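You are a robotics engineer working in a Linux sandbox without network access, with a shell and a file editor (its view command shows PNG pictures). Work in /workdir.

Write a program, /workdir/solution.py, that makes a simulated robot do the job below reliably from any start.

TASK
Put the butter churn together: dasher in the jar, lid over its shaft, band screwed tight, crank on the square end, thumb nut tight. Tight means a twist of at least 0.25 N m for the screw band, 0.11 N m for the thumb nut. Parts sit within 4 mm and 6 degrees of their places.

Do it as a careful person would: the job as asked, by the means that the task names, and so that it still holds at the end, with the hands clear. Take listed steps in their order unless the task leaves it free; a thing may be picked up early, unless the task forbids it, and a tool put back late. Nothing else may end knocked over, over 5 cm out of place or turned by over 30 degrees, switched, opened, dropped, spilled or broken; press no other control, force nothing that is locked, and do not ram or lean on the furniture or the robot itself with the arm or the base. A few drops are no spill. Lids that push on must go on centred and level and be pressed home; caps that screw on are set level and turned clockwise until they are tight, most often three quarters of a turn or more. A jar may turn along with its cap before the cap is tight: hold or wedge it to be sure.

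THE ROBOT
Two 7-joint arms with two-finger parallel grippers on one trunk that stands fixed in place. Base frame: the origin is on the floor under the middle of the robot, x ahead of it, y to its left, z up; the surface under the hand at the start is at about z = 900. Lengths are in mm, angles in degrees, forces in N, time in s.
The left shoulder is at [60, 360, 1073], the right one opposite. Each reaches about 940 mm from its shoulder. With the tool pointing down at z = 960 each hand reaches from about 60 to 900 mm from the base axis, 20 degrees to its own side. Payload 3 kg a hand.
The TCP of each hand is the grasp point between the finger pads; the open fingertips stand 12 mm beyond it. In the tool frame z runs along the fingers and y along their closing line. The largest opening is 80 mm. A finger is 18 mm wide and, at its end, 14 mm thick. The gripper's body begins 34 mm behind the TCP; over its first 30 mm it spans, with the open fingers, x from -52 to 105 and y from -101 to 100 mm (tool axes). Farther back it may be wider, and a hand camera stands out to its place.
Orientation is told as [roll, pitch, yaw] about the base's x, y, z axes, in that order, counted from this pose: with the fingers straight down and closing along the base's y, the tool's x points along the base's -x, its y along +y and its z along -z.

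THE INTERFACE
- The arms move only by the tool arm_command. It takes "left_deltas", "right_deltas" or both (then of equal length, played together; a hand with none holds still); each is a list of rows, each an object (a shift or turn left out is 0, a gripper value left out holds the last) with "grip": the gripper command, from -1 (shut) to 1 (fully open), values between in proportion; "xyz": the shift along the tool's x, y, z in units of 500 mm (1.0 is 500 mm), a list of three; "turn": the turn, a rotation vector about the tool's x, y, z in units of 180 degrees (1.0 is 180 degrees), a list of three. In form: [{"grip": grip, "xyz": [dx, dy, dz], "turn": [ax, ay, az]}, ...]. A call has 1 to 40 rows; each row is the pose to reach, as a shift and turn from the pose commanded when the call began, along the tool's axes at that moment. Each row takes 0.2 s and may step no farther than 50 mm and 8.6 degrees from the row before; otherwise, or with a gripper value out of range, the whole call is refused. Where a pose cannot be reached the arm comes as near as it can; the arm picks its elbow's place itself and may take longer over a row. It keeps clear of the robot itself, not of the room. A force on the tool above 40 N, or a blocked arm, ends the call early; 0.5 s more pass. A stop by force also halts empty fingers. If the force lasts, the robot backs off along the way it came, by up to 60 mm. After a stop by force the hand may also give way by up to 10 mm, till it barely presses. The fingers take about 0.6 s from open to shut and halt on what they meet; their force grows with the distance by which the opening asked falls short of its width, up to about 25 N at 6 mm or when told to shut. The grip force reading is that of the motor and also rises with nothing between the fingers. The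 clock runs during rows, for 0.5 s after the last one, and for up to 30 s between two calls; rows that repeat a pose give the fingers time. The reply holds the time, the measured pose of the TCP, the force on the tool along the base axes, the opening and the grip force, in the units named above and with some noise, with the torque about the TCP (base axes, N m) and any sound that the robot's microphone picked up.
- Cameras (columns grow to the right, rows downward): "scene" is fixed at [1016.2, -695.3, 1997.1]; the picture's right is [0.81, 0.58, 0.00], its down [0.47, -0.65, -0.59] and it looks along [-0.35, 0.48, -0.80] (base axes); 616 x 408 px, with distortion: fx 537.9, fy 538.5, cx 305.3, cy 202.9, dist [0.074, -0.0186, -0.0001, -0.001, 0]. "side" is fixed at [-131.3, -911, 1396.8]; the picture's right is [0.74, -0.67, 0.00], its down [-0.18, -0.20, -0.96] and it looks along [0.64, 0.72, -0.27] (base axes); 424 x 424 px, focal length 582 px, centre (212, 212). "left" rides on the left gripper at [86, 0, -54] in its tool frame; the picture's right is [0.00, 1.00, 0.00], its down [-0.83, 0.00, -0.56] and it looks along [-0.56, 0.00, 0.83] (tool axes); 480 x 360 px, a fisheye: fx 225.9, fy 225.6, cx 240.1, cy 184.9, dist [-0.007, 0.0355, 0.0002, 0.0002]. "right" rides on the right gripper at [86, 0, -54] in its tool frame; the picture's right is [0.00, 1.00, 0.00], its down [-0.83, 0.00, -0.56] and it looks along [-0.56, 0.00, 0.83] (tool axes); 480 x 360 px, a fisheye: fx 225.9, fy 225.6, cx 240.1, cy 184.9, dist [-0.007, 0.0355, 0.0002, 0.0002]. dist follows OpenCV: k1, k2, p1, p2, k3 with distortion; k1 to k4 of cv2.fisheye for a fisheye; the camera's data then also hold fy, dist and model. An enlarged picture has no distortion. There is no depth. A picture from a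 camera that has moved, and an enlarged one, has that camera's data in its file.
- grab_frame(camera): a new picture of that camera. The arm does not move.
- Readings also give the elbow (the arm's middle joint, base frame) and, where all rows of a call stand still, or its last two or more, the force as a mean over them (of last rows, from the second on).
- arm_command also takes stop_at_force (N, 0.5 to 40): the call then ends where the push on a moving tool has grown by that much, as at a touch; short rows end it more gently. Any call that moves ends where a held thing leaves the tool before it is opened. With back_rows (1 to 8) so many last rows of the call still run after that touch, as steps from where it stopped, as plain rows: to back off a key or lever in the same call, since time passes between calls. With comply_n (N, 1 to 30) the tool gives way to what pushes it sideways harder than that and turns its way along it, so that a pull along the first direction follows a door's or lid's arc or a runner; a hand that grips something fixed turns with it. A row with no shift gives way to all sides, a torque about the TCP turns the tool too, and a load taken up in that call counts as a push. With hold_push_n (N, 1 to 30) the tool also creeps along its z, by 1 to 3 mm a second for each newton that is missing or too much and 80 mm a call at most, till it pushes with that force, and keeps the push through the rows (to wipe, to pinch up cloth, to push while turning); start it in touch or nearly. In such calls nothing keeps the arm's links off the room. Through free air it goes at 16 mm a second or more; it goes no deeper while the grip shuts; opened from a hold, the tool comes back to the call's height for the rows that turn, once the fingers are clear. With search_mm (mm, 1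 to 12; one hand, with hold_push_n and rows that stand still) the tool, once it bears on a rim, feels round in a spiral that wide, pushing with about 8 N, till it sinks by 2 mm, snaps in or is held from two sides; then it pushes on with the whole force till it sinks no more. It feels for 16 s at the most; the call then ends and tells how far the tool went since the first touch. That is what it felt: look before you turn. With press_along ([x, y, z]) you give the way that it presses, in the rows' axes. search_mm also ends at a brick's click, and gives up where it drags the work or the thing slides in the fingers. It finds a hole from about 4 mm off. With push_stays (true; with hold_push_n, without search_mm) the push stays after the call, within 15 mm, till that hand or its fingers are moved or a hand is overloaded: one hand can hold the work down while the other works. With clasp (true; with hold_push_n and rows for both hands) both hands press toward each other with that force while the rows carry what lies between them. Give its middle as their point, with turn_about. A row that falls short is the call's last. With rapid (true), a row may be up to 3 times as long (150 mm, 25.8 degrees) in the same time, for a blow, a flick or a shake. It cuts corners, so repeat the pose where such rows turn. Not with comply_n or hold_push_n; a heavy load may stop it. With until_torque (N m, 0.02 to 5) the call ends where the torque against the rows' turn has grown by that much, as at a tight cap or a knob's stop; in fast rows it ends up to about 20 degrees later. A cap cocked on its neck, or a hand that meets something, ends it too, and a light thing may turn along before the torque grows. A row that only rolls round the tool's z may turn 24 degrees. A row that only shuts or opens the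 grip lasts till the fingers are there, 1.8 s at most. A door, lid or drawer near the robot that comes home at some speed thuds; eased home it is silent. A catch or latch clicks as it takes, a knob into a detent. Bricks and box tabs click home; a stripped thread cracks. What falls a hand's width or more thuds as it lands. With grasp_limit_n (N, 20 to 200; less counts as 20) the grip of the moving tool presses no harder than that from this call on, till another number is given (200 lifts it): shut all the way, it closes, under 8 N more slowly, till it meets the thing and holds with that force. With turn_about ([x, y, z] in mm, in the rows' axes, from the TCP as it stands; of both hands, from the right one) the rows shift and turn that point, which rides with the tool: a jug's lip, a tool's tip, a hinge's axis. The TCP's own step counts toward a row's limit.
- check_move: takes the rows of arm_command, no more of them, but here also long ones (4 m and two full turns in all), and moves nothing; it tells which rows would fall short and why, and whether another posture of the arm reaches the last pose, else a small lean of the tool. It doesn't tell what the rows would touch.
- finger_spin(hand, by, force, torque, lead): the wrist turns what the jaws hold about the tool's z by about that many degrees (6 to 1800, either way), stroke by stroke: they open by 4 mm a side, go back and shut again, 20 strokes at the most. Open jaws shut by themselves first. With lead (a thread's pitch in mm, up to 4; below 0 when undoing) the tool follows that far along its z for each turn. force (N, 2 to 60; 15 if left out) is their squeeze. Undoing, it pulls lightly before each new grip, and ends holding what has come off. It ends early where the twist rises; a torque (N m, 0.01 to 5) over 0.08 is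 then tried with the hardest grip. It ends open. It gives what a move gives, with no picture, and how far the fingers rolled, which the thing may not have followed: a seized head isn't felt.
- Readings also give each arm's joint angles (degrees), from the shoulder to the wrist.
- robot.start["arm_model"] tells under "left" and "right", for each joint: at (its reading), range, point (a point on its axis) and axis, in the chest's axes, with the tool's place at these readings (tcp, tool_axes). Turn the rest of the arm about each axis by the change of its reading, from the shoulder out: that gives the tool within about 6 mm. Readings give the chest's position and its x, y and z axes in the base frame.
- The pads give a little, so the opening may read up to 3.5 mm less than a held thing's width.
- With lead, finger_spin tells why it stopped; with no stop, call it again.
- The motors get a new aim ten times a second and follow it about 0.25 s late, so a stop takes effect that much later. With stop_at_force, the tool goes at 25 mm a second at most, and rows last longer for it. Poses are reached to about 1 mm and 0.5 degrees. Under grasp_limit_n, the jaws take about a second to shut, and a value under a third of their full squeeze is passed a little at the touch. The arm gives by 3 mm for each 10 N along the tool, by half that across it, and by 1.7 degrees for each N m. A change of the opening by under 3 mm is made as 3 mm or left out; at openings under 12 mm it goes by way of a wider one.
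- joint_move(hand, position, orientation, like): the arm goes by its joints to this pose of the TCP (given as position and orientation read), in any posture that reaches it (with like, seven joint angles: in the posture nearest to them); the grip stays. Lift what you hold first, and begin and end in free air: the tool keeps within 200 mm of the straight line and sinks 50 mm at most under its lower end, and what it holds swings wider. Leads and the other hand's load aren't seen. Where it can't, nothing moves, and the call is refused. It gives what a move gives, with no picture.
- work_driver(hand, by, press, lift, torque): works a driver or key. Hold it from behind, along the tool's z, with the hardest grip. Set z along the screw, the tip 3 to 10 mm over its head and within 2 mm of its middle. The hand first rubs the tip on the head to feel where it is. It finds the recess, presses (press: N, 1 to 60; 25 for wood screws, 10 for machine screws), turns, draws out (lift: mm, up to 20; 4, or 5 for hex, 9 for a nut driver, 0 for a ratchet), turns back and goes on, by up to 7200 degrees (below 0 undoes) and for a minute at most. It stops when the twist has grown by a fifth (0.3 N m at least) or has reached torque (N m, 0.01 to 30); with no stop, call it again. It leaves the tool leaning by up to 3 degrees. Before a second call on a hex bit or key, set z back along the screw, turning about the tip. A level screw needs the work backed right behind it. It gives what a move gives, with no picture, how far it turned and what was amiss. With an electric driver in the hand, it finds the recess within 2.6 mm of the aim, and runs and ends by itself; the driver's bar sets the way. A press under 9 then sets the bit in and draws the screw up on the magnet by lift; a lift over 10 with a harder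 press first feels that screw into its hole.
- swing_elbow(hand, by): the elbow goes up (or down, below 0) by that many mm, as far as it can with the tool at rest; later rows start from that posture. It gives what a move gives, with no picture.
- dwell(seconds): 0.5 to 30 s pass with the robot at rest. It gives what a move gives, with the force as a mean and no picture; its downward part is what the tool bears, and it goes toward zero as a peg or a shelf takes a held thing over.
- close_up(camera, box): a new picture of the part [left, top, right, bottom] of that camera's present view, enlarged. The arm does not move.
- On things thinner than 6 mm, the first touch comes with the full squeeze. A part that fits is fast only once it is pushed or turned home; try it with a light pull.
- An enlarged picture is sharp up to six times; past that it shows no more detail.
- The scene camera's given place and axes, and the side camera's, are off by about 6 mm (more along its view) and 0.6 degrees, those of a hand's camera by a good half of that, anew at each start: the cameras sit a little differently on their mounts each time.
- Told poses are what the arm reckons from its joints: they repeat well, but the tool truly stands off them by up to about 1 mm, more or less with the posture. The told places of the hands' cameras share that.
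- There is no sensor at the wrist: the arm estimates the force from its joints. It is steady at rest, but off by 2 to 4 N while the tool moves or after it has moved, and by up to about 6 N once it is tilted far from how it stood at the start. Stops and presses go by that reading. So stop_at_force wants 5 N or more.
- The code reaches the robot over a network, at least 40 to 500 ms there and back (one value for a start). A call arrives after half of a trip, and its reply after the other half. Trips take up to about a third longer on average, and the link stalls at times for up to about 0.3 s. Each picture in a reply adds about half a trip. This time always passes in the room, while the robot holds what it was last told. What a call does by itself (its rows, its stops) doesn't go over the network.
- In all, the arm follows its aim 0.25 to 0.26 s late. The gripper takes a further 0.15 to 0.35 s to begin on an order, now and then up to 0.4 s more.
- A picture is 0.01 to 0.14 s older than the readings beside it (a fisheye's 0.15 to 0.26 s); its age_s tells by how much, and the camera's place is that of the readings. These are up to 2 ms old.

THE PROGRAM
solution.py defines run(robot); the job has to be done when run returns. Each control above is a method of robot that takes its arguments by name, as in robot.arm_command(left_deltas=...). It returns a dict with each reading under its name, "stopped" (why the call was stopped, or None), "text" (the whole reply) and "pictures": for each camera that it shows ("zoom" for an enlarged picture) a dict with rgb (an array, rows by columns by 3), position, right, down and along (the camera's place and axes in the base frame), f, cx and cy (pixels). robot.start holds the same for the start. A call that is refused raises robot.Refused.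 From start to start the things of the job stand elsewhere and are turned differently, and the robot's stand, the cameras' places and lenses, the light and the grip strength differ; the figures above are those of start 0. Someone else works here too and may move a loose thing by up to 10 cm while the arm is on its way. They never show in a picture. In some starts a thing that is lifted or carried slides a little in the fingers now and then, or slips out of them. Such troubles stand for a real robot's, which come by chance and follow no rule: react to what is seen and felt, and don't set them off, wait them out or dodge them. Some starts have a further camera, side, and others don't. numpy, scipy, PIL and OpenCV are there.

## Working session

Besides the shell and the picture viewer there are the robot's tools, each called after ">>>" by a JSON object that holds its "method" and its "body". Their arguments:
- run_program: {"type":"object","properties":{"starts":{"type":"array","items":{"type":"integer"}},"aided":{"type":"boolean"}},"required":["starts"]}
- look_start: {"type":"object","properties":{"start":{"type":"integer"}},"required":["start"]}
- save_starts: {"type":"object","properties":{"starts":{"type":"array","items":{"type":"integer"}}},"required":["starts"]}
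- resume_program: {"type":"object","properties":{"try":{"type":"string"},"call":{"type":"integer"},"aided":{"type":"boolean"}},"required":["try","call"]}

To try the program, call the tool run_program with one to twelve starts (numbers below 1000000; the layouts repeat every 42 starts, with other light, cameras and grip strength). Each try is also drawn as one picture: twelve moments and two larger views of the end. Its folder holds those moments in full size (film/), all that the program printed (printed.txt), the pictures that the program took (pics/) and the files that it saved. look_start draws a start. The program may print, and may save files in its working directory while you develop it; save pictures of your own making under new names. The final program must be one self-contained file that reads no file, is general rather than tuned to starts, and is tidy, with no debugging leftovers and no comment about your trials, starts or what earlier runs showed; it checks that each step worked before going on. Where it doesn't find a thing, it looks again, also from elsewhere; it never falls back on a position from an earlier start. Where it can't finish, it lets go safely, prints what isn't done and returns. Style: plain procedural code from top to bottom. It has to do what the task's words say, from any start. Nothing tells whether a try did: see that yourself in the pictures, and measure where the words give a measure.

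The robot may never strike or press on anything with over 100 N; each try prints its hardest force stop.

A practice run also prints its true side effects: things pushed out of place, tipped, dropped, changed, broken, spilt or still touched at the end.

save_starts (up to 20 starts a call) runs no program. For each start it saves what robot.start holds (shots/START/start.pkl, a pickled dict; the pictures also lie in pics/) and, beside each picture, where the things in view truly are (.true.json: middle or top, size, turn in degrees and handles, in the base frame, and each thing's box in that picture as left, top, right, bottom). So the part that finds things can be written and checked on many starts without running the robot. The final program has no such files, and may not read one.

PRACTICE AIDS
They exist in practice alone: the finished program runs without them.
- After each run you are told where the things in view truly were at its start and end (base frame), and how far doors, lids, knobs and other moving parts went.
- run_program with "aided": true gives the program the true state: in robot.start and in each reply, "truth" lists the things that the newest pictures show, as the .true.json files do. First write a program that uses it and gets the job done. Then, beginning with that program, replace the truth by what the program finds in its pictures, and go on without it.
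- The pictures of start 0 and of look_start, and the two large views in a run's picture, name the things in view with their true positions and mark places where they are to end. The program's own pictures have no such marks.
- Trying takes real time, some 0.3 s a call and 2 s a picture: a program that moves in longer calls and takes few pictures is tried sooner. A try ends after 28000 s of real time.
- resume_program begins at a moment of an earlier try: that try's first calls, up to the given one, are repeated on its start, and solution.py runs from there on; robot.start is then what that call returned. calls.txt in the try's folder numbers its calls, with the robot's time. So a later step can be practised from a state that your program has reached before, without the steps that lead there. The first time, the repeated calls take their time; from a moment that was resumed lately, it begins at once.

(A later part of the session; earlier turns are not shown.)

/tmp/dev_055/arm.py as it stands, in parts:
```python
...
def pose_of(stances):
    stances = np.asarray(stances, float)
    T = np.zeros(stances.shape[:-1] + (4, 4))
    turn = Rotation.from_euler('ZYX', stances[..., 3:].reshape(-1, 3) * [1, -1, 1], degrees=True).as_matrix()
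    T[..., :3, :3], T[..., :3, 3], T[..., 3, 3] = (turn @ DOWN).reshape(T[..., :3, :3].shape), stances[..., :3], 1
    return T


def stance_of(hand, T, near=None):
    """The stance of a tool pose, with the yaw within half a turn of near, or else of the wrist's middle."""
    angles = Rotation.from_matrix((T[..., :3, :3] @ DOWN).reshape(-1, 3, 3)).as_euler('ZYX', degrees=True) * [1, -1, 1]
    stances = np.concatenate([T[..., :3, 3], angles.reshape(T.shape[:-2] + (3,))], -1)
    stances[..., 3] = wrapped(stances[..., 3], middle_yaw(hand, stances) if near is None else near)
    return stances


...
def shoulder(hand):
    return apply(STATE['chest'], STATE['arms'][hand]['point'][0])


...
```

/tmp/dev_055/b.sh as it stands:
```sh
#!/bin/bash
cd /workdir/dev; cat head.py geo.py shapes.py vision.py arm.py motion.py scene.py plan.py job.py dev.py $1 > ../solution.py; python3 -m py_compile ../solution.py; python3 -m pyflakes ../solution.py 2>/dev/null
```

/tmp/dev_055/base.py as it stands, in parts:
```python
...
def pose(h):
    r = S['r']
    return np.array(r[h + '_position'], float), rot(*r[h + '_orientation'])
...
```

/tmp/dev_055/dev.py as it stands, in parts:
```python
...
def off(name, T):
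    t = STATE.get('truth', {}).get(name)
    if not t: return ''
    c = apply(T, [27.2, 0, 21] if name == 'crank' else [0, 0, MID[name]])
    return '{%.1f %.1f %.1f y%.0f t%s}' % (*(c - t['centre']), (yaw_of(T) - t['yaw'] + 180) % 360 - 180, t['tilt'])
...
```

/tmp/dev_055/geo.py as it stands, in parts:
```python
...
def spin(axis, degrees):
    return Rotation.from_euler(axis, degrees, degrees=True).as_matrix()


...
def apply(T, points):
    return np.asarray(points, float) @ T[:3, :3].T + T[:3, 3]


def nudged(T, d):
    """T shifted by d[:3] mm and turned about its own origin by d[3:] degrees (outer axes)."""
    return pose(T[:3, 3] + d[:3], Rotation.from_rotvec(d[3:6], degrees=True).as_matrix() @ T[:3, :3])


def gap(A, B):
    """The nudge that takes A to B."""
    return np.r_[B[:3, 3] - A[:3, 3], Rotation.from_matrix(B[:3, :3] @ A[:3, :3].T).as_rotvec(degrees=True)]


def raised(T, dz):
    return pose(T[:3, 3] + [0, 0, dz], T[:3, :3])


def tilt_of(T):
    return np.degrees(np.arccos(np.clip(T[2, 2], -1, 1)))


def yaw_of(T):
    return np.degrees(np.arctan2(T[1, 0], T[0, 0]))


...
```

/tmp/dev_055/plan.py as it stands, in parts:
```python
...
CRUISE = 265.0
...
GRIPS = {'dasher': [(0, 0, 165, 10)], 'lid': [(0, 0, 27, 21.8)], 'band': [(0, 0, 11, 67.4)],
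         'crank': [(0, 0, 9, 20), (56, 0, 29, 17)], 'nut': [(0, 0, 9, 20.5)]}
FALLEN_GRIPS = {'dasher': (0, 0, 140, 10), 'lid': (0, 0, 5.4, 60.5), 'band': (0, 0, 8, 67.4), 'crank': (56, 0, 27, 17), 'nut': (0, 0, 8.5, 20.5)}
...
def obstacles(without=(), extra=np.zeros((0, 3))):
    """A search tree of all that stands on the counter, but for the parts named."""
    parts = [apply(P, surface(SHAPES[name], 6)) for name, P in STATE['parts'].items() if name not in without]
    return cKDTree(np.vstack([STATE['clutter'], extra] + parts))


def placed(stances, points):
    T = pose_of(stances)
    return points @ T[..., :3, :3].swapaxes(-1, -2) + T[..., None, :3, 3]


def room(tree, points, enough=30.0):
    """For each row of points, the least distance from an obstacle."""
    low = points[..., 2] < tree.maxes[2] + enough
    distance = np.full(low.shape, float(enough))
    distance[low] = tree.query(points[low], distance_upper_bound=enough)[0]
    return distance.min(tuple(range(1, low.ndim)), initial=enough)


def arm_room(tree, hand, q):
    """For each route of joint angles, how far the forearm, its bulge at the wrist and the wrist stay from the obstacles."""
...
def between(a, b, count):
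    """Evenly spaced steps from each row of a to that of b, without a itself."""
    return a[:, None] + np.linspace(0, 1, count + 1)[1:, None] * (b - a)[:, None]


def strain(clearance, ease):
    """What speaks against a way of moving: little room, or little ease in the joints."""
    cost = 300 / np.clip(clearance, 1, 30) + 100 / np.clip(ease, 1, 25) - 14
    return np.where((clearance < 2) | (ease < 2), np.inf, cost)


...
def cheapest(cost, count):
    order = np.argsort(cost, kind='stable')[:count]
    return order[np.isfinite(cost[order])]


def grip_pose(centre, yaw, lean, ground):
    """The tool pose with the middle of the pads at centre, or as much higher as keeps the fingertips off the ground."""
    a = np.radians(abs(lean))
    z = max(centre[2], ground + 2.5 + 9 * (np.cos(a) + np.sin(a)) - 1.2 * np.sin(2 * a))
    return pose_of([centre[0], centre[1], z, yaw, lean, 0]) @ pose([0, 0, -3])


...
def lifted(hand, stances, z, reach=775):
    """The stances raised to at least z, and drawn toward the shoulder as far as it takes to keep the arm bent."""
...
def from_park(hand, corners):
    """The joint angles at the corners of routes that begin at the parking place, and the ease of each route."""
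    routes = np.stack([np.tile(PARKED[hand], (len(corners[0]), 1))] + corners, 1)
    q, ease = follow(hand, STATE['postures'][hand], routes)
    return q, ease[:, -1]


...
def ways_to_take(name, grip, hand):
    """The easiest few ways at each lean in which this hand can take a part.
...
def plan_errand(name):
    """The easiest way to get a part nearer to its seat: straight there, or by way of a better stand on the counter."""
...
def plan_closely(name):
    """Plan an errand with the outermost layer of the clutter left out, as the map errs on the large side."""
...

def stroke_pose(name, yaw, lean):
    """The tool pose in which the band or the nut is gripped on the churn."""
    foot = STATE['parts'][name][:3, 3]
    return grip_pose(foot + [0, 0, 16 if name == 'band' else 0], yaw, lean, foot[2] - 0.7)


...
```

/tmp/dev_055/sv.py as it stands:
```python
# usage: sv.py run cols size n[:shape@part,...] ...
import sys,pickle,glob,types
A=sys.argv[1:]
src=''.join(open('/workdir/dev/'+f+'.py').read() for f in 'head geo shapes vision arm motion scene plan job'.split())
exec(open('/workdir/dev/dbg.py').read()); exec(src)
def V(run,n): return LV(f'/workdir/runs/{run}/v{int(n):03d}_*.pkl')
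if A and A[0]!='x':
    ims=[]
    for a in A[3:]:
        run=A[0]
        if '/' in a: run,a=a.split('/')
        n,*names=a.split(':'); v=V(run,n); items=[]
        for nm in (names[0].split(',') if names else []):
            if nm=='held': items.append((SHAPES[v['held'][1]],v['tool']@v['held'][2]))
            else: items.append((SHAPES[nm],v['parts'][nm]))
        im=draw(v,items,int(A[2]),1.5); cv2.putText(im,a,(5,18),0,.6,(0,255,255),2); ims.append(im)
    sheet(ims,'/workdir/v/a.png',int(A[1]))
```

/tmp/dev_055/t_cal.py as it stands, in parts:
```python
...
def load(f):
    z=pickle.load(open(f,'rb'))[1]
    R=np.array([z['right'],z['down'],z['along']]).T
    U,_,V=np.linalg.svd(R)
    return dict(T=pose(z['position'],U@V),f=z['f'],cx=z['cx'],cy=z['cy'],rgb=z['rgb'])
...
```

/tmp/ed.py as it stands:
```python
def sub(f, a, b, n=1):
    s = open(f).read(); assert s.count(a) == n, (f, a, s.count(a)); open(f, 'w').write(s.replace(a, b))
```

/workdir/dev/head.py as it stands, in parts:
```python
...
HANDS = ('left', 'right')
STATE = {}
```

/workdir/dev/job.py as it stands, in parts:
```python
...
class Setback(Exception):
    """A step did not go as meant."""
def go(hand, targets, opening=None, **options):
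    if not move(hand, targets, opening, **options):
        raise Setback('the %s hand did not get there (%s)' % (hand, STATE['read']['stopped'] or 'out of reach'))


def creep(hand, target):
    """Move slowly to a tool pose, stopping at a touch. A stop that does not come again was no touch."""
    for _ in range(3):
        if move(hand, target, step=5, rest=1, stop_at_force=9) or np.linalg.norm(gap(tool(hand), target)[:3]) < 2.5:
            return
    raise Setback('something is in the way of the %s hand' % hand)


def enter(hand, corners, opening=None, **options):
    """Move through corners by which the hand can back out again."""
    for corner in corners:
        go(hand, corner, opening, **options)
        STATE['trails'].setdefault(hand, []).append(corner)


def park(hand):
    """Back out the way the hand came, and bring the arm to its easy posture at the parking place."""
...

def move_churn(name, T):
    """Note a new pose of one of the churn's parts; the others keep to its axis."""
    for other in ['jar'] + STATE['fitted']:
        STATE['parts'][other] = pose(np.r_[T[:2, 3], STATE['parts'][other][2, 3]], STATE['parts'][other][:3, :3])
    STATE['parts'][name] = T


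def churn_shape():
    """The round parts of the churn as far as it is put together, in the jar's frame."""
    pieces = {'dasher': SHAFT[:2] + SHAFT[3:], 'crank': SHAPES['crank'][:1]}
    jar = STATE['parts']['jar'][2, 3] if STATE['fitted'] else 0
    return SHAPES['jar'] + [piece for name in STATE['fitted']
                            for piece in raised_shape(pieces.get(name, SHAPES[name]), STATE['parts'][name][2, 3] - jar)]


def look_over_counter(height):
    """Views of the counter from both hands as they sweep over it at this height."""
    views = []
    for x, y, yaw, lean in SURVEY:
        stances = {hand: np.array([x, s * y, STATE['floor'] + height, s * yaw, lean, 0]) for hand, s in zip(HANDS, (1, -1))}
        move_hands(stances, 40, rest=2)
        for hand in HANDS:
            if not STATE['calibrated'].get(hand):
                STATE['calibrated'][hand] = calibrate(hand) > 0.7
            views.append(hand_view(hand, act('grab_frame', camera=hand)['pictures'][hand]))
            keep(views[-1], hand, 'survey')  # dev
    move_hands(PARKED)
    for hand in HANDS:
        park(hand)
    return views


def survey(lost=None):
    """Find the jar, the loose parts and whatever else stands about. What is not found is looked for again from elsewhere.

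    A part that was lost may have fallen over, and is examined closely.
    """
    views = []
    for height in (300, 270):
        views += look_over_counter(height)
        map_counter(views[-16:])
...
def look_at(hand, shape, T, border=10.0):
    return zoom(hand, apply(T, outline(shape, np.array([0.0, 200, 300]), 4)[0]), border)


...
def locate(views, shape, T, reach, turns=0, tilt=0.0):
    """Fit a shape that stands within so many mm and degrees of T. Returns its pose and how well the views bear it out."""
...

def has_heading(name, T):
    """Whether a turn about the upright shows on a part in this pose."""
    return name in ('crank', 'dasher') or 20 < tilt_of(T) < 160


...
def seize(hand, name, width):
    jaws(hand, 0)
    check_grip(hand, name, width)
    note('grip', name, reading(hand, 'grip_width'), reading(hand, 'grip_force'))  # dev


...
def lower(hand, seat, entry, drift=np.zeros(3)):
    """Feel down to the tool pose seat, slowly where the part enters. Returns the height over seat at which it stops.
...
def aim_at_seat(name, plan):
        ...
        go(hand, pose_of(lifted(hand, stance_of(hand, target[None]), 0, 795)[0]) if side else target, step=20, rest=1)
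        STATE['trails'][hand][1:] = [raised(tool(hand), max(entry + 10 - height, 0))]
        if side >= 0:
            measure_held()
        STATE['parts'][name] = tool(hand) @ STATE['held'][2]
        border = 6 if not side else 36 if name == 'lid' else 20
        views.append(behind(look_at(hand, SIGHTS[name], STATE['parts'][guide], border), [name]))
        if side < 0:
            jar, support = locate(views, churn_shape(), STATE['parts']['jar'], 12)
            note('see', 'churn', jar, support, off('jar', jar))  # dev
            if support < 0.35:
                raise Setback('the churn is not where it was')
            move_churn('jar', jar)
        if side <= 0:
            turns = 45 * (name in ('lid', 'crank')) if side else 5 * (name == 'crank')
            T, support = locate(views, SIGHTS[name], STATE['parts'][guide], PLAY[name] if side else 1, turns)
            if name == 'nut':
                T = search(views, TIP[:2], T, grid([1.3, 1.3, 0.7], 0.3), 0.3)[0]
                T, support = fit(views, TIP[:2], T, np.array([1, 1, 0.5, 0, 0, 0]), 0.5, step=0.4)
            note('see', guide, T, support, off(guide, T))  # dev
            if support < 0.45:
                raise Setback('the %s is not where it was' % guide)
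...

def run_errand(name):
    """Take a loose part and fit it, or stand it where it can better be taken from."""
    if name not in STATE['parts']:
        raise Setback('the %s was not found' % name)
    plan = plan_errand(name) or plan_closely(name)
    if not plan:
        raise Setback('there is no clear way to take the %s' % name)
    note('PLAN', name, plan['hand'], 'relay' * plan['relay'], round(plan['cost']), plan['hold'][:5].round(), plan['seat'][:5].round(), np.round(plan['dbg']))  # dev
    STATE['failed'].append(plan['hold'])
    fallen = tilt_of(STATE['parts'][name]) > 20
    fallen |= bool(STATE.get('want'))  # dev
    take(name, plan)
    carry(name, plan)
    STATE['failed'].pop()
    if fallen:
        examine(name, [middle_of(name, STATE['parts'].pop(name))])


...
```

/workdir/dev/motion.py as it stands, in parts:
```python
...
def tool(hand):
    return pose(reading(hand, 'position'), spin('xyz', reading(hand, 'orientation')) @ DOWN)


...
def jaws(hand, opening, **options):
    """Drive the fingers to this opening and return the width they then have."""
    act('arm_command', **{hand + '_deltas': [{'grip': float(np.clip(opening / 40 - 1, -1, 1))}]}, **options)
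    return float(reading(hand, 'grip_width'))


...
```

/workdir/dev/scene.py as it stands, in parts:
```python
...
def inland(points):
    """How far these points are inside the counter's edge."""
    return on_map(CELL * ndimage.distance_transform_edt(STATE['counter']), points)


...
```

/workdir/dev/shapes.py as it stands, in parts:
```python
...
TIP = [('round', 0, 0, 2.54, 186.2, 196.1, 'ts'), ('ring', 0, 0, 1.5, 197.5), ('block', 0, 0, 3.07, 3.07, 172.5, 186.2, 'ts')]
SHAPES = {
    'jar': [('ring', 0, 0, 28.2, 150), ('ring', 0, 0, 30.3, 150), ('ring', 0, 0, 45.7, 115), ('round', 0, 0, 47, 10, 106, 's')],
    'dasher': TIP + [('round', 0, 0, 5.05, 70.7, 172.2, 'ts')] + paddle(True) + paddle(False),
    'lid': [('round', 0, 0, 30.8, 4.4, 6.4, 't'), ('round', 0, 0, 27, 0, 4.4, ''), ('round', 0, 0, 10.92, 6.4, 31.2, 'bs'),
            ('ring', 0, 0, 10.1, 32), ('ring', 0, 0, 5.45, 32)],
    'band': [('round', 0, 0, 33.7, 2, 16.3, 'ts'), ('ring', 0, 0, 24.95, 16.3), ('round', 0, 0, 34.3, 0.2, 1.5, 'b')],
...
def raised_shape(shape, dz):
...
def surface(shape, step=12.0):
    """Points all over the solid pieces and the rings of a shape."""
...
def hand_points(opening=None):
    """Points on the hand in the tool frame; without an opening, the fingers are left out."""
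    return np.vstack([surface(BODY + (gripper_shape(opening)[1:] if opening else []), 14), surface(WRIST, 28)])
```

>>> {"method": "run_program", "body": {"starts": [30,31,32,33,34,35,36,37,38,39,40,41], "aided": false}}

```text
start 30: the program ran to its end; ended at 891 s after 484 calls; force stops 0; side effects: none; picture: runs/056_start30/film.png
truly, at the start (base frame, mm): churn jar middle [747.0, 132.0, 975.0], turned -81.0 degrees; wooden dasher middle [779.0, 243.0, 999.0], turned 102.0 degrees; churn lid middle [733.0, 359.0, 916.0], turned 68.0 degrees; crank middle [865.0, -5.0, 921.0], turned 158.0 degrees; screw band middle [736.0, -28.0, 908.0], turned 169.0 degrees; thumb nut middle [824.0, -146.0, 907.0], turned -110.0 degrees
truly, at the end (base frame, mm): churn jar middle [745.0, 148.0, 975.0], turned 124.0 degrees; wooden dasher middle [746.0, 150.0, 1006.0], turned 1.0 degrees; churn lid middle [746.0, 149.0, 1061.0], turned -128.0 degrees; crank middle [745.0, 122.0, 1101.0], turned -93.0 degrees; screw band middle [745.0, 148.0, 1046.0], turned -74.0 degrees; thumb nut middle [746.0, 149.0, 1101.0], turned 86.0 degrees
truly, parts that move: top drawer slides from 0 (shut) to 465 (open) mm: 0 at the start, 0 to 0 on the way, 0 at the end; second drawer slides from 0 (shut) to 465 (open) mm: 0 at the start, 0 to 0 on the way, 0 at the end
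The churn is put together; the band and the nut are tight.

start 31: the program ran to its end; ended at 828 s after 435 calls; force stops 0; side effects: none; picture: runs/056_start31/film.png
truly, at the start (base frame, mm): churn jar middle [738.0, -89.0, 975.0], turned -110.0 degrees; wooden dasher middle [673.0, 79.0, 999.0], turned 97.0 degrees; churn lid middle [636.0, 179.0, 916.0], turned -178.0 degrees; crank middle [616.0, -291.0, 921.0], turned -64.0 degrees; screw band middle [723.0, -381.0, 908.0], turned -131.0 degrees; thumb nut middle [707.0, -222.0, 907.0], turned 48.0 degrees; measuring cup middle [920.0, 90.0, 926.0], turned -15.0 degrees; sponge middle [900.0, 260.0, 916.0]; mesh strainer middle [870.0, -391.0, 1018.0], turned -38.0 degrees
truly, at the end (base frame, mm): churn jar middle [739.0, -102.0, 975.0], turned 82.0 degrees; wooden dasher middle [739.0, -102.0, 1006.0], turned -15.0 degrees; churn lid middle [739.0, -102.0, 1061.0], turned -38.0 degrees; crank middle [745.0, -76.0, 1101.0], turned 76.0 degrees; screw band middle [739.0, -102.0, 1046.0], turned -39.0 degrees; thumb nut middle [739.0, -102.0, 1101.0], turned 30.0 degrees
truly, parts that move: top drawer slides from 0 (shut) to 465 (open) mm: 0 at the start, 0 to 0 on the way, 0 at the end
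The churn is put together; the band and the nut are tight.

start 32: the program ran to its end; ended at 856 s after 437 calls; force stops 0; side effects: none; picture: runs/056_start32/film.png
truly, at the start (base frame, mm): churn jar middle [612.0, -72.0, 975.0], turned -56.0 degrees; wooden dasher middle [729.0, 96.0, 999.0], turned 130.0 degrees; churn lid middle [751.0, -67.0, 916.0], turned -142.0 degrees; crank middle [710.0, -235.0, 921.0], turned 156.0 degrees; screw band middle [606.0, -204.0, 908.0], turned -114.0 degrees; thumb nut middle [698.0, -338.0, 907.0], turned 6.0 degrees
truly, at the end (base frame, mm): churn jar middle [623.0, -67.0, 975.0], turned -79.0 degrees; wooden dasher middle [623.0, -67.0, 1006.0], turned 110.0 degrees; churn lid middle [623.0, -67.0, 1061.0], turned -166.0 degrees; crank middle [614.0, -41.0, 1101.0], turned 109.0 degrees; screw band middle [623.0, -67.0, 1046.0], turned 120.0 degrees; thumb nut middle [623.0, -67.0, 1101.0], turned -121.0 degrees
truly, parts that move: top drawer slides from 0 (shut) to 465 (open) mm: 0 at the start, 0 to 0 on the way, 0 at the end; second drawer slides from 0 (shut) to 465 (open) mm: 0 at the start, 0 to 0 on the way, 0 at the end; left pantry cupboard door turns from 0 (shut) to 108 (open) degrees: 0 at the start, 0 to 0 on the way, 0 at the end; slow cooker dial turns from 0 (shut) to 180 (open) degrees: 0 at the start, 0 to 0 on the way, 0 at the end
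The churn is put together; the band and the nut are tight.

start 33: the program ran to its end; ended at 884 s after 443 calls; force stops 0; side effects: none; picture: runs/056_start33/film.png
truly, at the start (base frame, mm): churn jar middle [687.0, -35.0, 975.0], turned 166.0 degrees; wooden dasher middle [690.0, 103.0, 999.0], turned 13.0 degrees; churn lid middle [662.0, 241.0, 916.0], turned 112.0 degrees; crank middle [644.0, -235.0, 921.0], turned -43.0 degrees; screw band middle [591.0, -391.0, 908.0], turned 133.0 degrees; thumb nut middle [594.0, 72.0, 907.0], turned 10.0 degrees; mesh strainer middle [820.0, -341.0, 1018.0], turned -38.0 degrees; mixing bowl middle [861.0, -374.0, 974.0], turned -90.0 degrees; salt shaker middle [816.0, -494.0, 935.0], turned -90.0 degrees
truly, at the end (base frame, mm): churn jar middle [696.0, -34.0, 975.0], turned 5.0 degrees; wooden dasher middle [696.0, -35.0, 1006.0], turned 18.0 degrees; churn lid middle [696.0, -34.0, 1061.0], turned -48.0 degrees; crank middle [688.0, -8.0, 1101.0], turned 107.0 degrees; screw band middle [696.0, -34.0, 1046.0], turned -145.0 degrees; thumb nut middle [696.0, -34.0, 1101.0], turned 107.0 degrees
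truly, parts that move: top drawer slides from 0 (shut) to 465 (open) mm: 0 at the start, 0 to 0 on the way, 0 at the end; second drawer slides from 0 (shut) to 465 (open) mm: 0 at the start, 0 to 0 on the way, 0 at the end; left pantry cupboard door turns from 0 (shut) to 108 (open) degrees: 0 at the start, 0 to 0 on the way, 0 at the end
The churn is put together; the band and the nut are tight.

start 34: the program ran to its end; ended at 1096 s after 449 calls; force stops 0; side effects: none; picture: runs/056_start34/film.png
truly, at the start (base frame, mm): churn jar middle [674.0, 76.0, 975.0], turned 28.0 degrees; wooden dasher middle [774.0, 212.0, 999.0], turned 63.0 degrees; churn lid middle [616.0, 288.0, 916.0], turned 63.0 degrees; crank middle [694.0, -243.0, 921.0], turned -133.0 degrees; screw band middle [729.0, -61.0, 908.0], turned 110.0 degrees; thumb nut middle [624.0, -87.0, 907.0], turned -171.0 degrees; measuring cup middle [920.0, 240.0, 926.0], turned -15.0 degrees
truly, at the end (base frame, mm): churn jar middle [675.0, 90.0, 975.0], turned -131.0 degrees; wooden dasher middle [675.0, 89.0, 1006.0], turned -111.0 degrees; churn lid middle [675.0, 89.0, 1061.0], turned -87.0 degrees; crank middle [664.0, 64.0, 1101.0], turned -113.0 degrees; screw band middle [675.0, 90.0, 1046.0], turned -150.0 degrees; thumb nut middle [675.0, 89.0, 1101.0], turned 67.0 degrees
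truly, parts that move: slow cooker dial turns from 0 (shut) to 180 (open) degrees: 0 at the start, 0 to 0 on the way, 0 at the end; top drawer slides from 0 (shut) to 465 (open) mm: 0 at the start, 0 to 0 on the way, 0 at the end; second drawer slides from 0 (shut) to 465 (open) mm: 0 at the start, 0 to 0 on the way, 0 at the end; left pantry cupboard door turns from 0 (shut) to 108 (open) degrees: 0 at the start, 0 to 0 on the way, 0 at the end
The churn is put together; the band and the nut are tight.

start 35: the program ran to its end; ended at 930 s after 494 calls; force stops 0; side effects: none; picture: runs/056_start35/film.png
truly, at the start (base frame, mm): churn jar middle [733.0, 1.0, 975.0], turned -9.0 degrees; wooden dasher middle [855.0, 30.0, 999.0], turned 155.0 degrees; churn lid middle [732.0, 151.0, 916.0], turned -166.0 degrees; crank middle [764.0, -359.0, 921.0], turned -41.0 degrees; screw band middle [811.0, -171.0, 908.0], turned -13.0 degrees; thumb nut middle [708.0, -205.0, 907.0], turned -72.0 degrees
truly, at the end (base frame, mm): churn jar middle [736.0, -12.0, 975.0], turned -164.0 degrees; wooden dasher middle [736.0, -11.0, 1006.0], turned 82.0 degrees; churn lid middle [736.0, -12.0, 1061.0], turned -13.0 degrees; crank middle [742.0, 15.0, 1101.0], turned 78.0 degrees; screw band middle [736.0, -12.0, 1046.0], turned 98.0 degrees; thumb nut middle [736.0, -11.0, 1101.0], turned -102.0 degrees
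truly, parts that move: top drawer slides from 0 (shut) to 465 (open) mm: 0 at the start, 0 to 0 on the way, 0 at the end; second drawer slides from 0 (shut) to 465 (open) mm: 0 at the start, 0 to 0 on the way, 0 at the end; left pantry cupboard door turns from 0 (shut) to 108 (open) degrees: 0 at the start, 0 to 0 on the way, 0 at the end
Setback: the band is not where it was.
The churn is put together; the band and the nut are tight.

start 36: the program ran to its end; ended at 1179 s after 653 calls; force stops 0; side effects: none; picture: runs/056_start36/film.png
truly, at the start (base frame, mm): churn jar middle [725.0, -85.0, 975.0], turned 108.0 degrees; wooden dasher middle [687.0, 54.0, 999.0], turned -1.0 degrees; churn lid middle [607.0, -92.0, 916.0], turned 60.0 degrees; crank middle [756.0, -250.0, 921.0], turned -171.0 degrees; screw band middle [635.0, -245.0, 908.0], turned 148.0 degrees; thumb nut middle [753.0, -361.0, 907.0], turned -115.0 degrees; mesh strainer middle [870.0, -391.0, 1018.0], turned -38.0 degrees; mixing bowl middle [911.0, -424.0, 974.0], turned -90.0 degrees
truly, at the end (base frame, mm): churn jar middle [727.0, -91.0, 975.0], turned -60.0 degrees; wooden dasher middle [728.0, -90.0, 1006.0], turned 79.0 degrees; churn lid middle [727.0, -90.0, 1061.0], turned -102.0 degrees; crank middle [733.0, -64.0, 1101.0], turned 77.0 degrees; screw band middle [727.0, -91.0, 1046.0], turned -113.0 degrees; thumb nut middle [728.0, -90.0, 1101.0], turned 122.0 degrees
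truly, parts that move: top drawer slides from 0 (shut) to 465 (open) mm: 0 at the start, 0 to 0 on the way, 0 at the end; second drawer slides from 0 (shut) to 465 (open) mm: 0 at the start, 0 to 0 on the way, 0 at the end; slow cooker dial turns from 0 (shut) to 180 (open) degrees: 0 at the start, 0 to 0 on the way, 0 at the end
Setback: the right hand did not get there (stopped in row 4 (right hand): the held thing left the tool; the commanded pose is now the measured one).
Setback: the right hand did not get there (stopped in row 4 (right hand): the held thing left the tool; the commanded pose is now the measured one).
Setback: the right hand did not get there (stopped in row 5 (right hand): the held thing left the tool; the commanded pose is now the measured one).
Setback: the right hand did not get there (stopped in row 4 (right hand): the held thing left the tool; the commanded pose is now the measured one).
The churn is put together; the band and the nut are tight.

start 37: the program ran to its end; ended at 858 s after 497 calls; force stops 0; side effects: none; picture: runs/056_start37/film.png
truly, at the start (base frame, mm): churn jar middle [699.0, -34.0, 975.0], turned 173.0 degrees; wooden dasher middle [691.0, 203.0, 999.0], turned 59.0 degrees; churn lid middle [741.0, 93.0, 916.0], turned -1.0 degrees; crank middle [825.0, -58.0, 921.0], turned -14.0 degrees; screw band middle [718.0, -323.0, 908.0], turned 115.0 degrees; thumb nut middle [826.0, -144.0, 907.0], turned -90.0 degrees; mesh strainer middle [920.0, -341.0, 1018.0], turned -38.0 degrees
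truly, at the end (base frame, mm): churn jar middle [710.0, -35.0, 975.0], turned 15.0 degrees; wooden dasher middle [710.0, -36.0, 1006.0], turned -110.0 degrees; churn lid middle [709.0, -35.0, 1061.0], turned -165.0 degrees; crank middle [825.0, -58.0, 921.0], turned -14.0 degrees; screw band middle [710.0, -35.0, 1046.0], turned -149.0 degrees; thumb nut middle [826.0, -144.0, 907.0], turned -90.0 degrees
truly, parts that move: top drawer slides from 0 (shut) to 465 (open) mm: 0 at the start, 0 to 0 on the way, 0 at the end
Setback: there is no clear way to take the crank.
Setback: there is no clear way to take the crank.
Setback: there is no clear way to take the crank.
Setback: there is no clear way to take the crank.
Setback: there is no clear way to take the crank.
Setback: there is no clear way to take the crank.
Setback: there is no clear way to take the crank.
Setback: there is no clear way to take the crank.
Not done: the crank is not fitted.
Not done: the nut is not fitted.
Not done: the nut is not tight.

start 38: the program ran to its end; ended at 1044 s after 443 calls; force stops 0; side effects: none; picture: runs/056_start38/film.png
truly, at the start (base frame, mm): churn jar middle [648.0, 31.0, 975.0], turned 0.0 degrees; wooden dasher middle [676.0, 151.0, 999.0], turned -78.0 degrees; churn lid middle [700.0, 259.0, 916.0], turned -35.0 degrees; crank middle [619.0, -149.0, 921.0], turned 122.0 degrees; screw band middle [711.0, -154.0, 908.0], turned -89.0 degrees; thumb nut middle [725.0, -15.0, 907.0], turned 76.0 degrees
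truly, at the end (base frame, mm): churn jar middle [645.0, 37.0, 975.0], turned -161.0 degrees; wooden dasher middle [645.0, 36.0, 1006.0], turned -113.0 degrees; churn lid middle [645.0, 36.0, 1061.0], turned 154.0 degrees; crank middle [635.0, 11.0, 1101.0], turned -114.0 degrees; screw band middle [645.0, 37.0, 1046.0], turned 40.0 degrees; thumb nut middle [645.0, 36.0, 1101.0], turned 20.0 degrees
truly, parts that move: top drawer slides from 0 (shut) to 465 (open) mm: 0 at the start, 0 to 0 on the way, 0 at the end
The churn is put together; the band and the nut are tight.

start 39: the program ran to its end; ended at 957 s after 610 calls; force stops 0; side effects: none; picture: runs/056_start39/film.png
truly, at the start (base frame, mm): churn jar middle [727.0, 109.0, 975.0], turned 166.0 degrees; wooden dasher middle [758.0, 245.0, 999.0], turned 89.0 degrees; churn lid middle [673.0, 269.0, 916.0], turned -33.0 degrees; crank middle [676.0, -18.0, 921.0], turned 31.0 degrees; screw band middle [653.0, -132.0, 908.0], turned 99.0 degrees; thumb nut middle [818.0, -22.0, 907.0], turned -104.0 degrees
truly, at the end (base frame, mm): churn jar middle [718.0, 118.0, 975.0], turned 14.0 degrees; wooden dasher middle [717.0, 117.0, 1006.0], turned -61.0 degrees; churn lid middle [718.0, 117.0, 1061.0], turned 94.0 degrees; crank middle [743.0, 131.0, 1098.0], turned 29.0 degrees; screw band middle [718.0, 118.0, 1046.0], turned -148.0 degrees; thumb nut middle [798.0, 73.0, 907.0], turned -117.0 degrees
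truly, parts that move: slow cooker dial turns from 0 (shut) to 180 (open) degrees: 0 at the start, 0 to 0 on the way, 0 at the end; top drawer slides from 0 (shut) to 465 (open) mm: 0 at the start, 0 to 0 on the way, 0 at the end; second drawer slides from 0 (shut) to 465 (open) mm: 0 at the start, 0 to 0 on the way, 0 at the end
Setback: the nut is not where it was.
Setback: there is no clear way to take the nut.
Setback: there is no clear way to take the nut.
Setback: there is no clear way to take the nut.
Setback: there is no clear way to take the nut.
Setback: there is no clear way to take the nut.
Setback: there is no clear way to take the nut.
Setback: there is no clear way to take the nut.
Not done: the nut is not fitted.
Not done: the nut is not tight.

start 40: the program ran to its end; ended at 1281 s after 645 calls; force stops 0; side effects: none; picture: runs/056_start40/film.png
truly, at the start (base frame, mm): churn jar middle [689.0, 142.0, 975.0], turned 169.0 degrees; wooden dasher middle [758.0, 244.0, 999.0], turned -174.0 degrees; churn lid middle [642.0, 300.0, 916.0], turned -170.0 degrees; crank middle [704.0, -80.0, 921.0], turned -142.0 degrees; screw band middle [647.0, -219.0, 908.0], turned -163.0 degrees; thumb nut middle [663.0, 34.0, 907.0], turned 117.0 degrees
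truly, at the end (base frame, mm): churn jar middle [692.0, 159.0, 975.0], turned 17.0 degrees; wooden dasher middle [693.0, 158.0, 1006.0], turned 67.0 degrees; churn lid middle [692.0, 159.0, 1061.0], turned 37.0 degrees; crank middle [682.0, 133.0, 1101.0], turned -114.0 degrees; screw band middle [692.0, 159.0, 1046.0], turned -55.0 degrees; thumb nut middle [693.0, 158.0, 1101.0], turned 66.0 degrees
truly, parts that move: slow cooker dial turns from 0 (shut) to 180 (open) degrees: 0 at the start, 0 to 0 on the way, 0 at the end; top drawer slides from 0 (shut) to 465 (open) mm: 0 at the start, 0 to 0 on the way, 0 at the end; second drawer slides from 0 (shut) to 465 (open) mm: 0 at the start, 0 to 0 on the way, 0 at the end; left pantry cupboard door turns from 0 (shut) to 108 (open) degrees: 0 at the start, 0 to 0 on the way, 0 at the end
Setback: the left hand did not get there (stopped in row 4 (left hand): the held thing left the tool; the commanded pose is now the measured one).
Setback: the left hand did not get there (stopped in row 4 (left hand): the held thing left the tool; the commanded pose is now the measured one).
Setback: there is no clear way to take the crank.
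The churn is put together; the band and the nut are tight.

start 41: the program ran to its end; ended at 907 s after 450 calls; force stops 0; side effects: none; picture: runs/056_start41/film.png
truly, at the start (base frame, mm): churn jar middle [651.0, -81.0, 975.0], turned -151.0 degrees; wooden dasher middle [801.0, -128.0, 999.0], turned 61.0 degrees; churn lid middle [763.0, 114.0, 916.0], turned 52.0 degrees; crank middle [806.0, -43.0, 921.0], turned 170.0 degrees; screw band middle [765.0, -224.0, 908.0], turned -97.0 degrees; thumb nut middle [711.0, 41.0, 907.0], turned 172.0 degrees; measuring cup middle [970.0, 90.0, 926.0], turned -15.0 degrees; sponge middle [950.0, 260.0, 916.0]; mesh strainer middle [920.0, -391.0, 1018.0], turned -38.0 degrees
truly, at the end (base frame, mm): churn jar middle [640.0, -86.0, 975.0], turned -75.0 degrees; wooden dasher middle [639.0, -85.0, 1006.0], turned 109.0 degrees; churn lid middle [639.0, -86.0, 1061.0], turned 131.0 degrees; crank middle [630.0, -60.0, 1101.0], turned 108.0 degrees; screw band middle [640.0, -86.0, 1046.0], turned -117.0 degrees; thumb nut middle [639.0, -85.0, 1101.0], turned 62.0 degrees
truly, parts that move: top drawer slides from 0 (shut) to 465 (open) mm: 0 at the start, 0 to 0 on the way, 0 at the end; second drawer slides from 0 (shut) to 465 (open) mm: 0 at the start, 0 to 0 on the way, 0 at the end; left pantry cupboard door turns from 0 (shut) to 108 (open) degrees: 0 at the start, 0 to 0 on the way, 0 at the end
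The churn is put together; the band and the nut are tight.
```

```bash
cd /workdir/runs; ls 056_start37/film 056_start39/film; python3 -c "
import cv2,glob
a=[cv2.imread(sorted(glob.glob('056_start%d/film/*'%s))[-1]) for s in (37,39)]
print([x.shape for x in a])"
```

```text
056_start37/film:
00_0s.png
01_25s.png
02_84s.png
03_120s.png
04_152s.png
05_191s.png
06_268s.png
07_334s.png
08_416s.png
09_532s.png
10_750s.png
11_858s.png

056_start39/film:
00_0s.png
01_61s.png
02_88s.png
03_130s.png
04_172s.png
05_238s.png
06_295s.png
07_409s.png
08_510s.png
09_711s.png
10_836s.png
11_957s.png
[(400, 640, 3), (400, 640, 3)]
```

View /workdir/runs/056_start37/film.png

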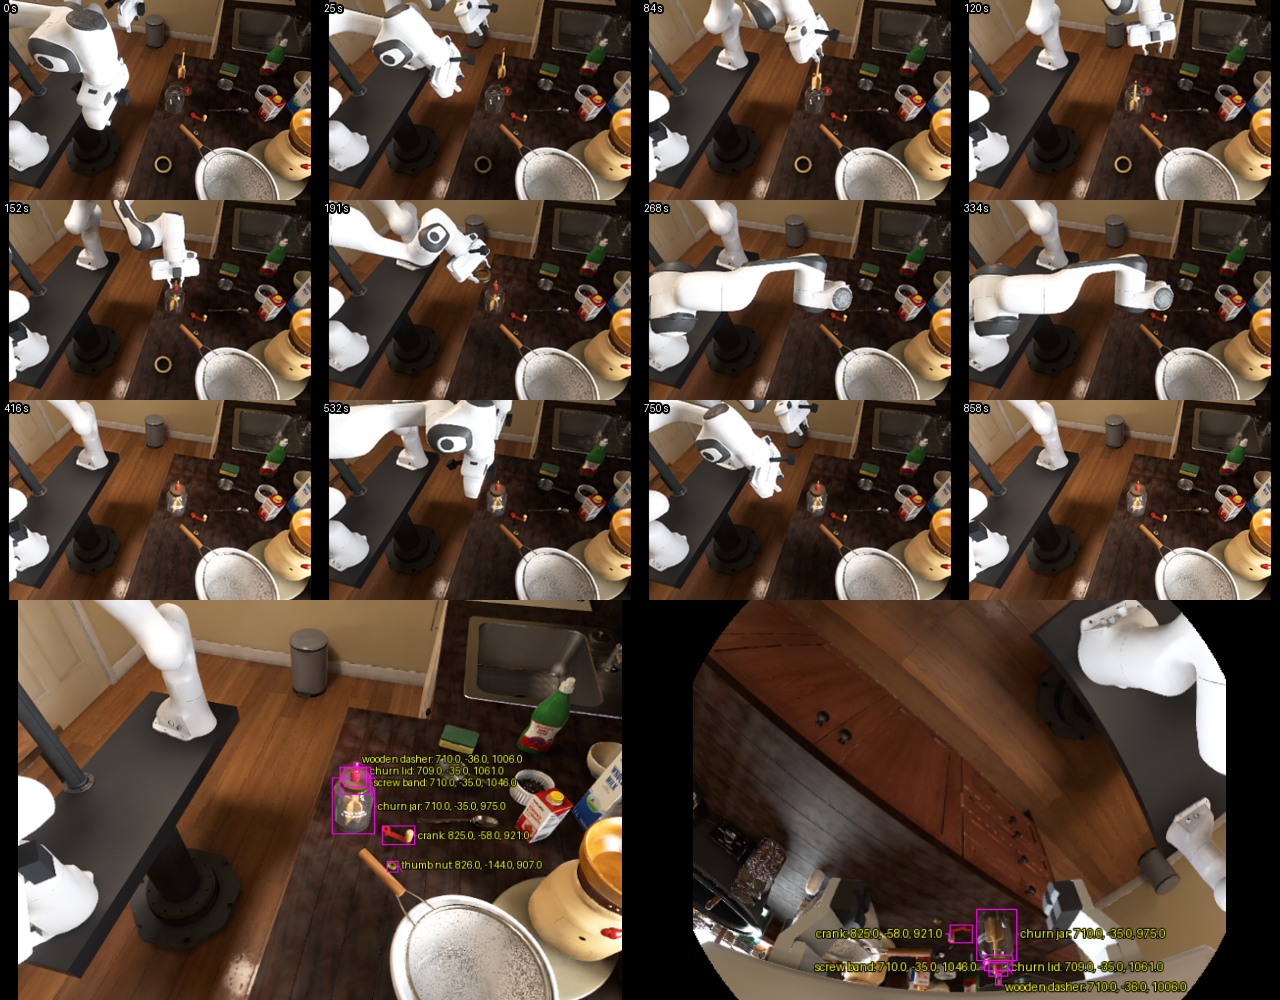

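```bash
cd /workdir/dev; cat > /tmp/p5.py <<'E'
exec(open('/tmp/ed.py').read())
sub('plan.py', """def stroke_pose(name, yaw, lean):""", '''def move_churn(name, T):
    """Note a new pose of one of the churn's parts; the others keep to its axis."""
    for other in ['jar'] + STATE['fitted']:
        STATE['parts'][other] = pose(np.r_[T[:2, 3], STATE['parts'][other][2, 3]], STATE['parts'][other][:3, :3])
    STATE['parts'][name] = T


def take_cost(name):
    """The cost of the easiest way to take a part."""
    grips = [FALLEN_GRIPS[name]] if tilt_of(STATE['parts'][name]) > 20 else GRIPS[name]
    return min((way['cost'] for grip in grips for hand in HANDS for way in ways_to_take(name, grip, hand)), default=999)


def plan_shift(shift):
    """The easiest way to grip the churn at its neck and carry it by shift, just over the counter, or None."""
    height, width = (153, 67.4) if 'band' in STATE['fitted'] else (143, 61)
    jar, points, plans = STATE['parts']['jar'], hand_points(80), []
    tree, with_crank = obstacles(['jar'] + STATE['fitted']), obstacles(['jar', 'dasher', 'lid', 'band'])
    body = room(tree, apply(jar, surface(SHAPES['jar'])) + between(np.zeros((1, 3)), shift[None], 8)[:, 1:, None])
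    holds = np.array([grip_pose(raised(jar, height)[:3, 3], yaw, lean, 0) for yaw in range(0, 360, 15) for lean in (-42, -50)])
    for hand in HANDS * bool(body[0] > 5):
        hold = stance_of(hand, holds)
        end, up = hold + np.r_[shift, 0, 0, 0], [0, 0, 70, 0, 0, 0]
        high, away = (lifted(hand, stances + up, STATE['floor'] + CRUISE) for stances in (hold, end))
        q, ease = from_park(hand, [high, hold + up, hold, end, end + up, away])
        path = np.concatenate([between(high, hold + up, 3), between(hold, end, 6), between(end, away, 3)], 1)
        clearance = np.min([room(tree, placed(path, points)), room(with_crank, placed(between(hold + up, hold, 7), points)),
                            arm_room(tree, hand, q), np.repeat(body, len(hold))], 0)
        cost = strain(clearance, ease) + 0.1 * np.linalg.norm(shift)
        plans += [{'hand': hand, 'cost': cost[k], 'shift': shift, 'width': width, 'hold': hold[k], 'high': high[k], 'away': away[k]}
                  for k in cheapest(cost, 1)]
    return min(plans, key=lambda plan: plan['cost'], default=None)


def plan_making_room(name, cost):
    """A way to stand the churn aside after which the errand with this part costs less than it now does, or None."""
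    jar, plans = STATE['parts']['jar'], []
    for shift in [spin('z', a) @ [far, 0, 0] for far in (50, 100, 160) for a in range(0, 360, 30)]:
        place = jar[:3, 3] + shift
        plan = inland(place[None])[0] > 60 and plan_shift(shift)
        if plan:
            move_churn('jar', pose(place, jar[:3, :3]))
            reach = sum(max(np.linalg.norm(place - shoulder(hand)) - 800, 0) for hand in HANDS)
            plans.append(dict(plan, cost=plan['cost'] + 0.3 * reach, take=take_cost(name)))
            move_churn('jar', jar)
    for plan in sorted(plans, key=lambda plan: plan['cost'] + plan['take'])[:4]:
        move_churn('jar', nudged(jar, np.r_[plan['shift'], 0, 0, 0]))
        errand = plan_errand(name)
        move_churn('jar', jar)
        if errand and errand['cost'] + plan['cost'] + 20 < cost:
            plan['dbg'] = errand['cost'], errand['relay']  # dev
            return plan
    return None


def stroke_pose(name, yaw, lean):''')
sub('job.py', '''def move_churn(name, T):
    """Note a new pose of one of the churn's parts; the others keep to its axis."""
    for other in ['jar'] + STATE['fitted']:
        STATE['parts'][other] = pose(np.r_[T[:2, 3], STATE['parts'][other][2, 3]], STATE['parts'][other][:3, :3])
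    STATE['parts'][name] = T


''', '')
sub('job.py', '''def run_errand(name):
    """Take a loose part and fit it, or stand it where it can better be taken from."""
    if name not in STATE['parts']:
        raise Setback('the %s was not found' % name)
    plan = plan_errand(name) or plan_closely(name)
    if not plan:
''', '''def shift_churn(plan):
    """Stand the churn aside: grip it at the neck and carry it just over the counter."""
    hand, hold, before = plan['hand'], pose_of(plan['hold']), STATE['parts']['jar']
    enter(hand, [plan['high'], raised(hold, 70)], 80, rest=1)
    jar = find_churn([look_at(hand, SHAPES['jar'][:3] + raised_shape(TIP, 7), before, 15)])
    hold = nudged(hold, gap(before, jar) * [1, 1, 0, 0, 0, 0])
    STATE['trails'][hand][-1] = raised(hold, 70)
    creep(hand, [raised(hold, 70), hold][1])
    seize(hand, 'churn', plan['width'])
    shift = np.r_[plan['shift'], 0, 0, 0]
    go(hand, [raised(hold, 6), raised(nudged(hold, shift), 6)], step=10)
    lower(hand, nudged(hold, shift), 0)
    jaws(hand, 80)
    move_churn('jar', nudged(jar, shift))
    STATE['trails'][hand] = [plan['away'], raised(tool(hand), 70)]
    park(hand)


def run_errand(name):
    """Take a loose part and fit it, or stand it where it can better be taken from. If the churn is in the way, shift that."""
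    if name not in STATE['parts']:
        raise Setback('the %s was not found' % name)
    plan = plan_errand(name)
    aside = (not plan or take_cost(name) > 70) and plan_making_room(name, plan['cost'] if plan else np.inf)
    if aside:
        note('PLAN shift', aside['hand'], round(aside['cost']), aside['shift'].round(), aside['hold'].round(), aside['take'], aside['dbg'])  # dev
        return shift_churn(aside)
    plan = plan or plan_closely(name)
    if not plan:
''')
sub('job.py', '''            jar, support = locate(views, churn_shape(), STATE['parts']['jar'], 12)
            note('see', 'churn', jar, support, off('jar', jar))  # dev
            if support < 0.35:
                raise Setback('the churn is not where it was')
            move_churn('jar', jar)
''', '''            jar = find_churn(views)
''')
sub('job.py', '''def has_heading(name, T):''', '''def find_churn(views):
    """Measure anew where the churn stands. Returns the jar's pose."""
    jar, support = locate(views, churn_shape(), STATE['parts']['jar'], 12)
    note('see', 'churn', jar, support, off('jar', jar))  # dev
    if support < 0.35:
        raise Setback('the churn is not where it was')
    move_churn('jar', jar)
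    return jar


def has_heading(name, T):''')
E
python3 /tmp/p5.py; ./b.sh; cat > t62.py <<'E'
# synthetic: put a part close to the churn, see whether a plan exists with and without a shift
import sys; A0=sys.argv[1:]; sys.argv=['x','x']
exec(open('/workdir/dev/sv.py').read())
import time,os
def note(*a): pass
cp,name=A0[:2]; rng=np.random.default_rng(int(A0[2]))
for d in A0[3:]:
    f='/workdir/runs/%s/state_%s.pkl'%(d,cp)
    for k in range(3):
        STATE.update(pickle.load(open(f,'rb'))); STATE['failed']=[]; t=time.time()
        jar=STATE['parts']['jar']
        if k or 'start86' not in d:
            while True:
                P=pose(np.r_[jar[:2,3],901]+spin('z',rng.uniform(-70,70))@[rng.uniform(65,110),0,0],spin('z',rng.uniform(0,360)))
                if room(obstacles([name]),apply(P,surface(SHAPES[name]))[None])[0]>6 and inland(P[None,:3,3])[0]>20: break
            STATE['parts'][name]=P
        P=STATE['parts'][name]; plan=plan_errand(name); tc=take_cost(name)
        s='%s jar %s knob %s %s at %s: take %.0f plan %s'%(d,jar[:2,3].round(),'crank' in STATE['fitted'] and round(yaw_of(STATE['parts']['crank'])),name,(P[:2,3]-jar[:2,3]).round(),tc,plan and round(plan['cost']))
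        if not plan or tc>70:
            a=plan_making_room(name,plan['cost'] if plan else np.inf)
            s+=' -> %s'%(a and (a['hand'],round(a['cost']),a['shift'][:2].round().tolist(),a['hold'][3:5].round().tolist(),round(a['take']),round(a['dbg'][0]),a['dbg'][1]),)
        print(s,'%.0fs'%(time.time()-t),flush=True)
E
(timeout 560 python3 t62.py run_errand_crank nut 0 053_start86 053_start88 053_start71 053_start84 053_start66 > /tmp/o0 2>&1 & timeout 560 python3 t62.py tighten_band_ crank 1 053_start58 053_start69 052_start89 053_start90  > /tmp/o1 2>&1; wait); cat /tmp/o0 /tmp/o1
```

```text
053_start86 jar [761.  15.] knob -10 nut at [ 148. -143.]: take 141 plan None -> ('right', 45, [0.0, 50.0], [180.0, -50.0], 21, 31, False) 27s
053_start86 jar [761.  15.] knob -10 nut at [73. 25.]: take 999 plan None -> ('right', 34, [-25.0, -43.0], [180.0, -50.0], 9, 10, False) 22s
053_start86 jar [761.  15.] knob -10 nut at [ 39. -94.]: take 28 plan 61 4s
053_start88 jar [ 743. -110.] knob 111 nut at [95. 25.]: take 999 plan None -> ('right', 45, [-80.0, 139.0], [-75.0, -50.0], 3, 3, False) 31s
053_start88 jar [ 743. -110.] knob 111 nut at [49. 89.]: take 8 plan 21 6s
053_start88 jar [ 743. -110.] knob 111 nut at [43. 51.]: take 999 plan None -> ('right', 42, [-87.0, -50.0], [-75.0, -50.0], 4, 8, False) 43s
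053_start71 jar [690.  64.] knob -110 nut at [ 73. -74.]: take 999 plan None -> ('left', 40, [-50.0, 87.0], [75.0, -50.0], 6, 14, False) 65s
053_start71 jar [690.  64.] knob -110 nut at [ 74. -39.]: take 999 plan None -> ('left', 40, [-50.0, 87.0], [75.0, -50.0], 4, 7, False) 40s
053_start71 jar [690.  64.] knob -110 nut at [ 58. -76.]: take 999 plan None -> ('left', 40, [-50.0, 87.0], [75.0, -50.0], 3, 9, False) 78s
053_start84 jar [653. -18.] knob -39 nut at [79. 23.]: take 54 plan 68 7s
053_start84 jar [653. -18.] knob -39 nut at [37. 88.]: take 4 plan 5 6s
053_start84 jar [653. -18.] knob -39 nut at [74. 37.]: take 25 plan 35 7s
053_start66 jar [575. 169.] knob -6 nut at [76. 46.]: take 16 plan 22 2s
053_start66 jar [575. 169.] knob -6 nut at [105.  -4.]: take 13 plan 21 2s
053_start66 jar [575. 169.] knob -6 nut at [ 85. -31.]: take 19 plan 21 3s
053_start58 jar [724. -56.] knob False crank at [108.   3.]: take 999 plan None -> ('left', 10, [-50.0, 87.0], [-210.0, -42.0], 3, 4, False) 37s
053_start58 jar [724. -56.] knob False crank at [36. 70.]: take 5 plan 29 11s
053_start58 jar [724. -56.] knob False crank at [ 40. -90.]: take 9 plan 37 5s
053_start69 jar [713.  -4.] knob False crank at [ 92. -41.]: take 999 plan None -> ('left', 6, [-25.0, -43.0], [-210.0, -42.0], 6, 30, True) 31s
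053_start69 jar [713.  -4.] knob False crank at [ 58. -51.]: take 79 plan 162 -> ('left', 10, [-50.0, 87.0], [75.0, -50.0], 5, 30, False) 64s
053_start69 jar [713.  -4.] knob False crank at [ 75. -44.]: take 999 plan None -> ('left', 10, [-50.0, 87.0], [75.0, -50.0], 4, 9, False) 36s
052_start89 jar [769. -83.] knob False crank at [42. 88.]: take 20 plan 73 6s
052_start89 jar [769. -83.] knob False crank at [ 62. -37.]: take 999 plan None -> ('left', 10, [-50.0, 87.0], [-210.0, -42.0], 3, 9, False) 27s
052_start89 jar [769. -83.] knob False crank at [72. 58.]: take 999 plan None -> ('left', 14, [-87.0, -50.0], [-210.0, -42.0], 5, 6, False) 22s
053_start90 jar [676. -44.] knob False crank at [ 38. -80.]: take 23 plan 44 5s
053_start90 jar [676. -44.] knob False crank at [ 45. -82.]: take 7 plan 35 6s
053_start90 jar [676. -44.] knob False crank at [75. 17.]: take 15 plan 47 3s
```

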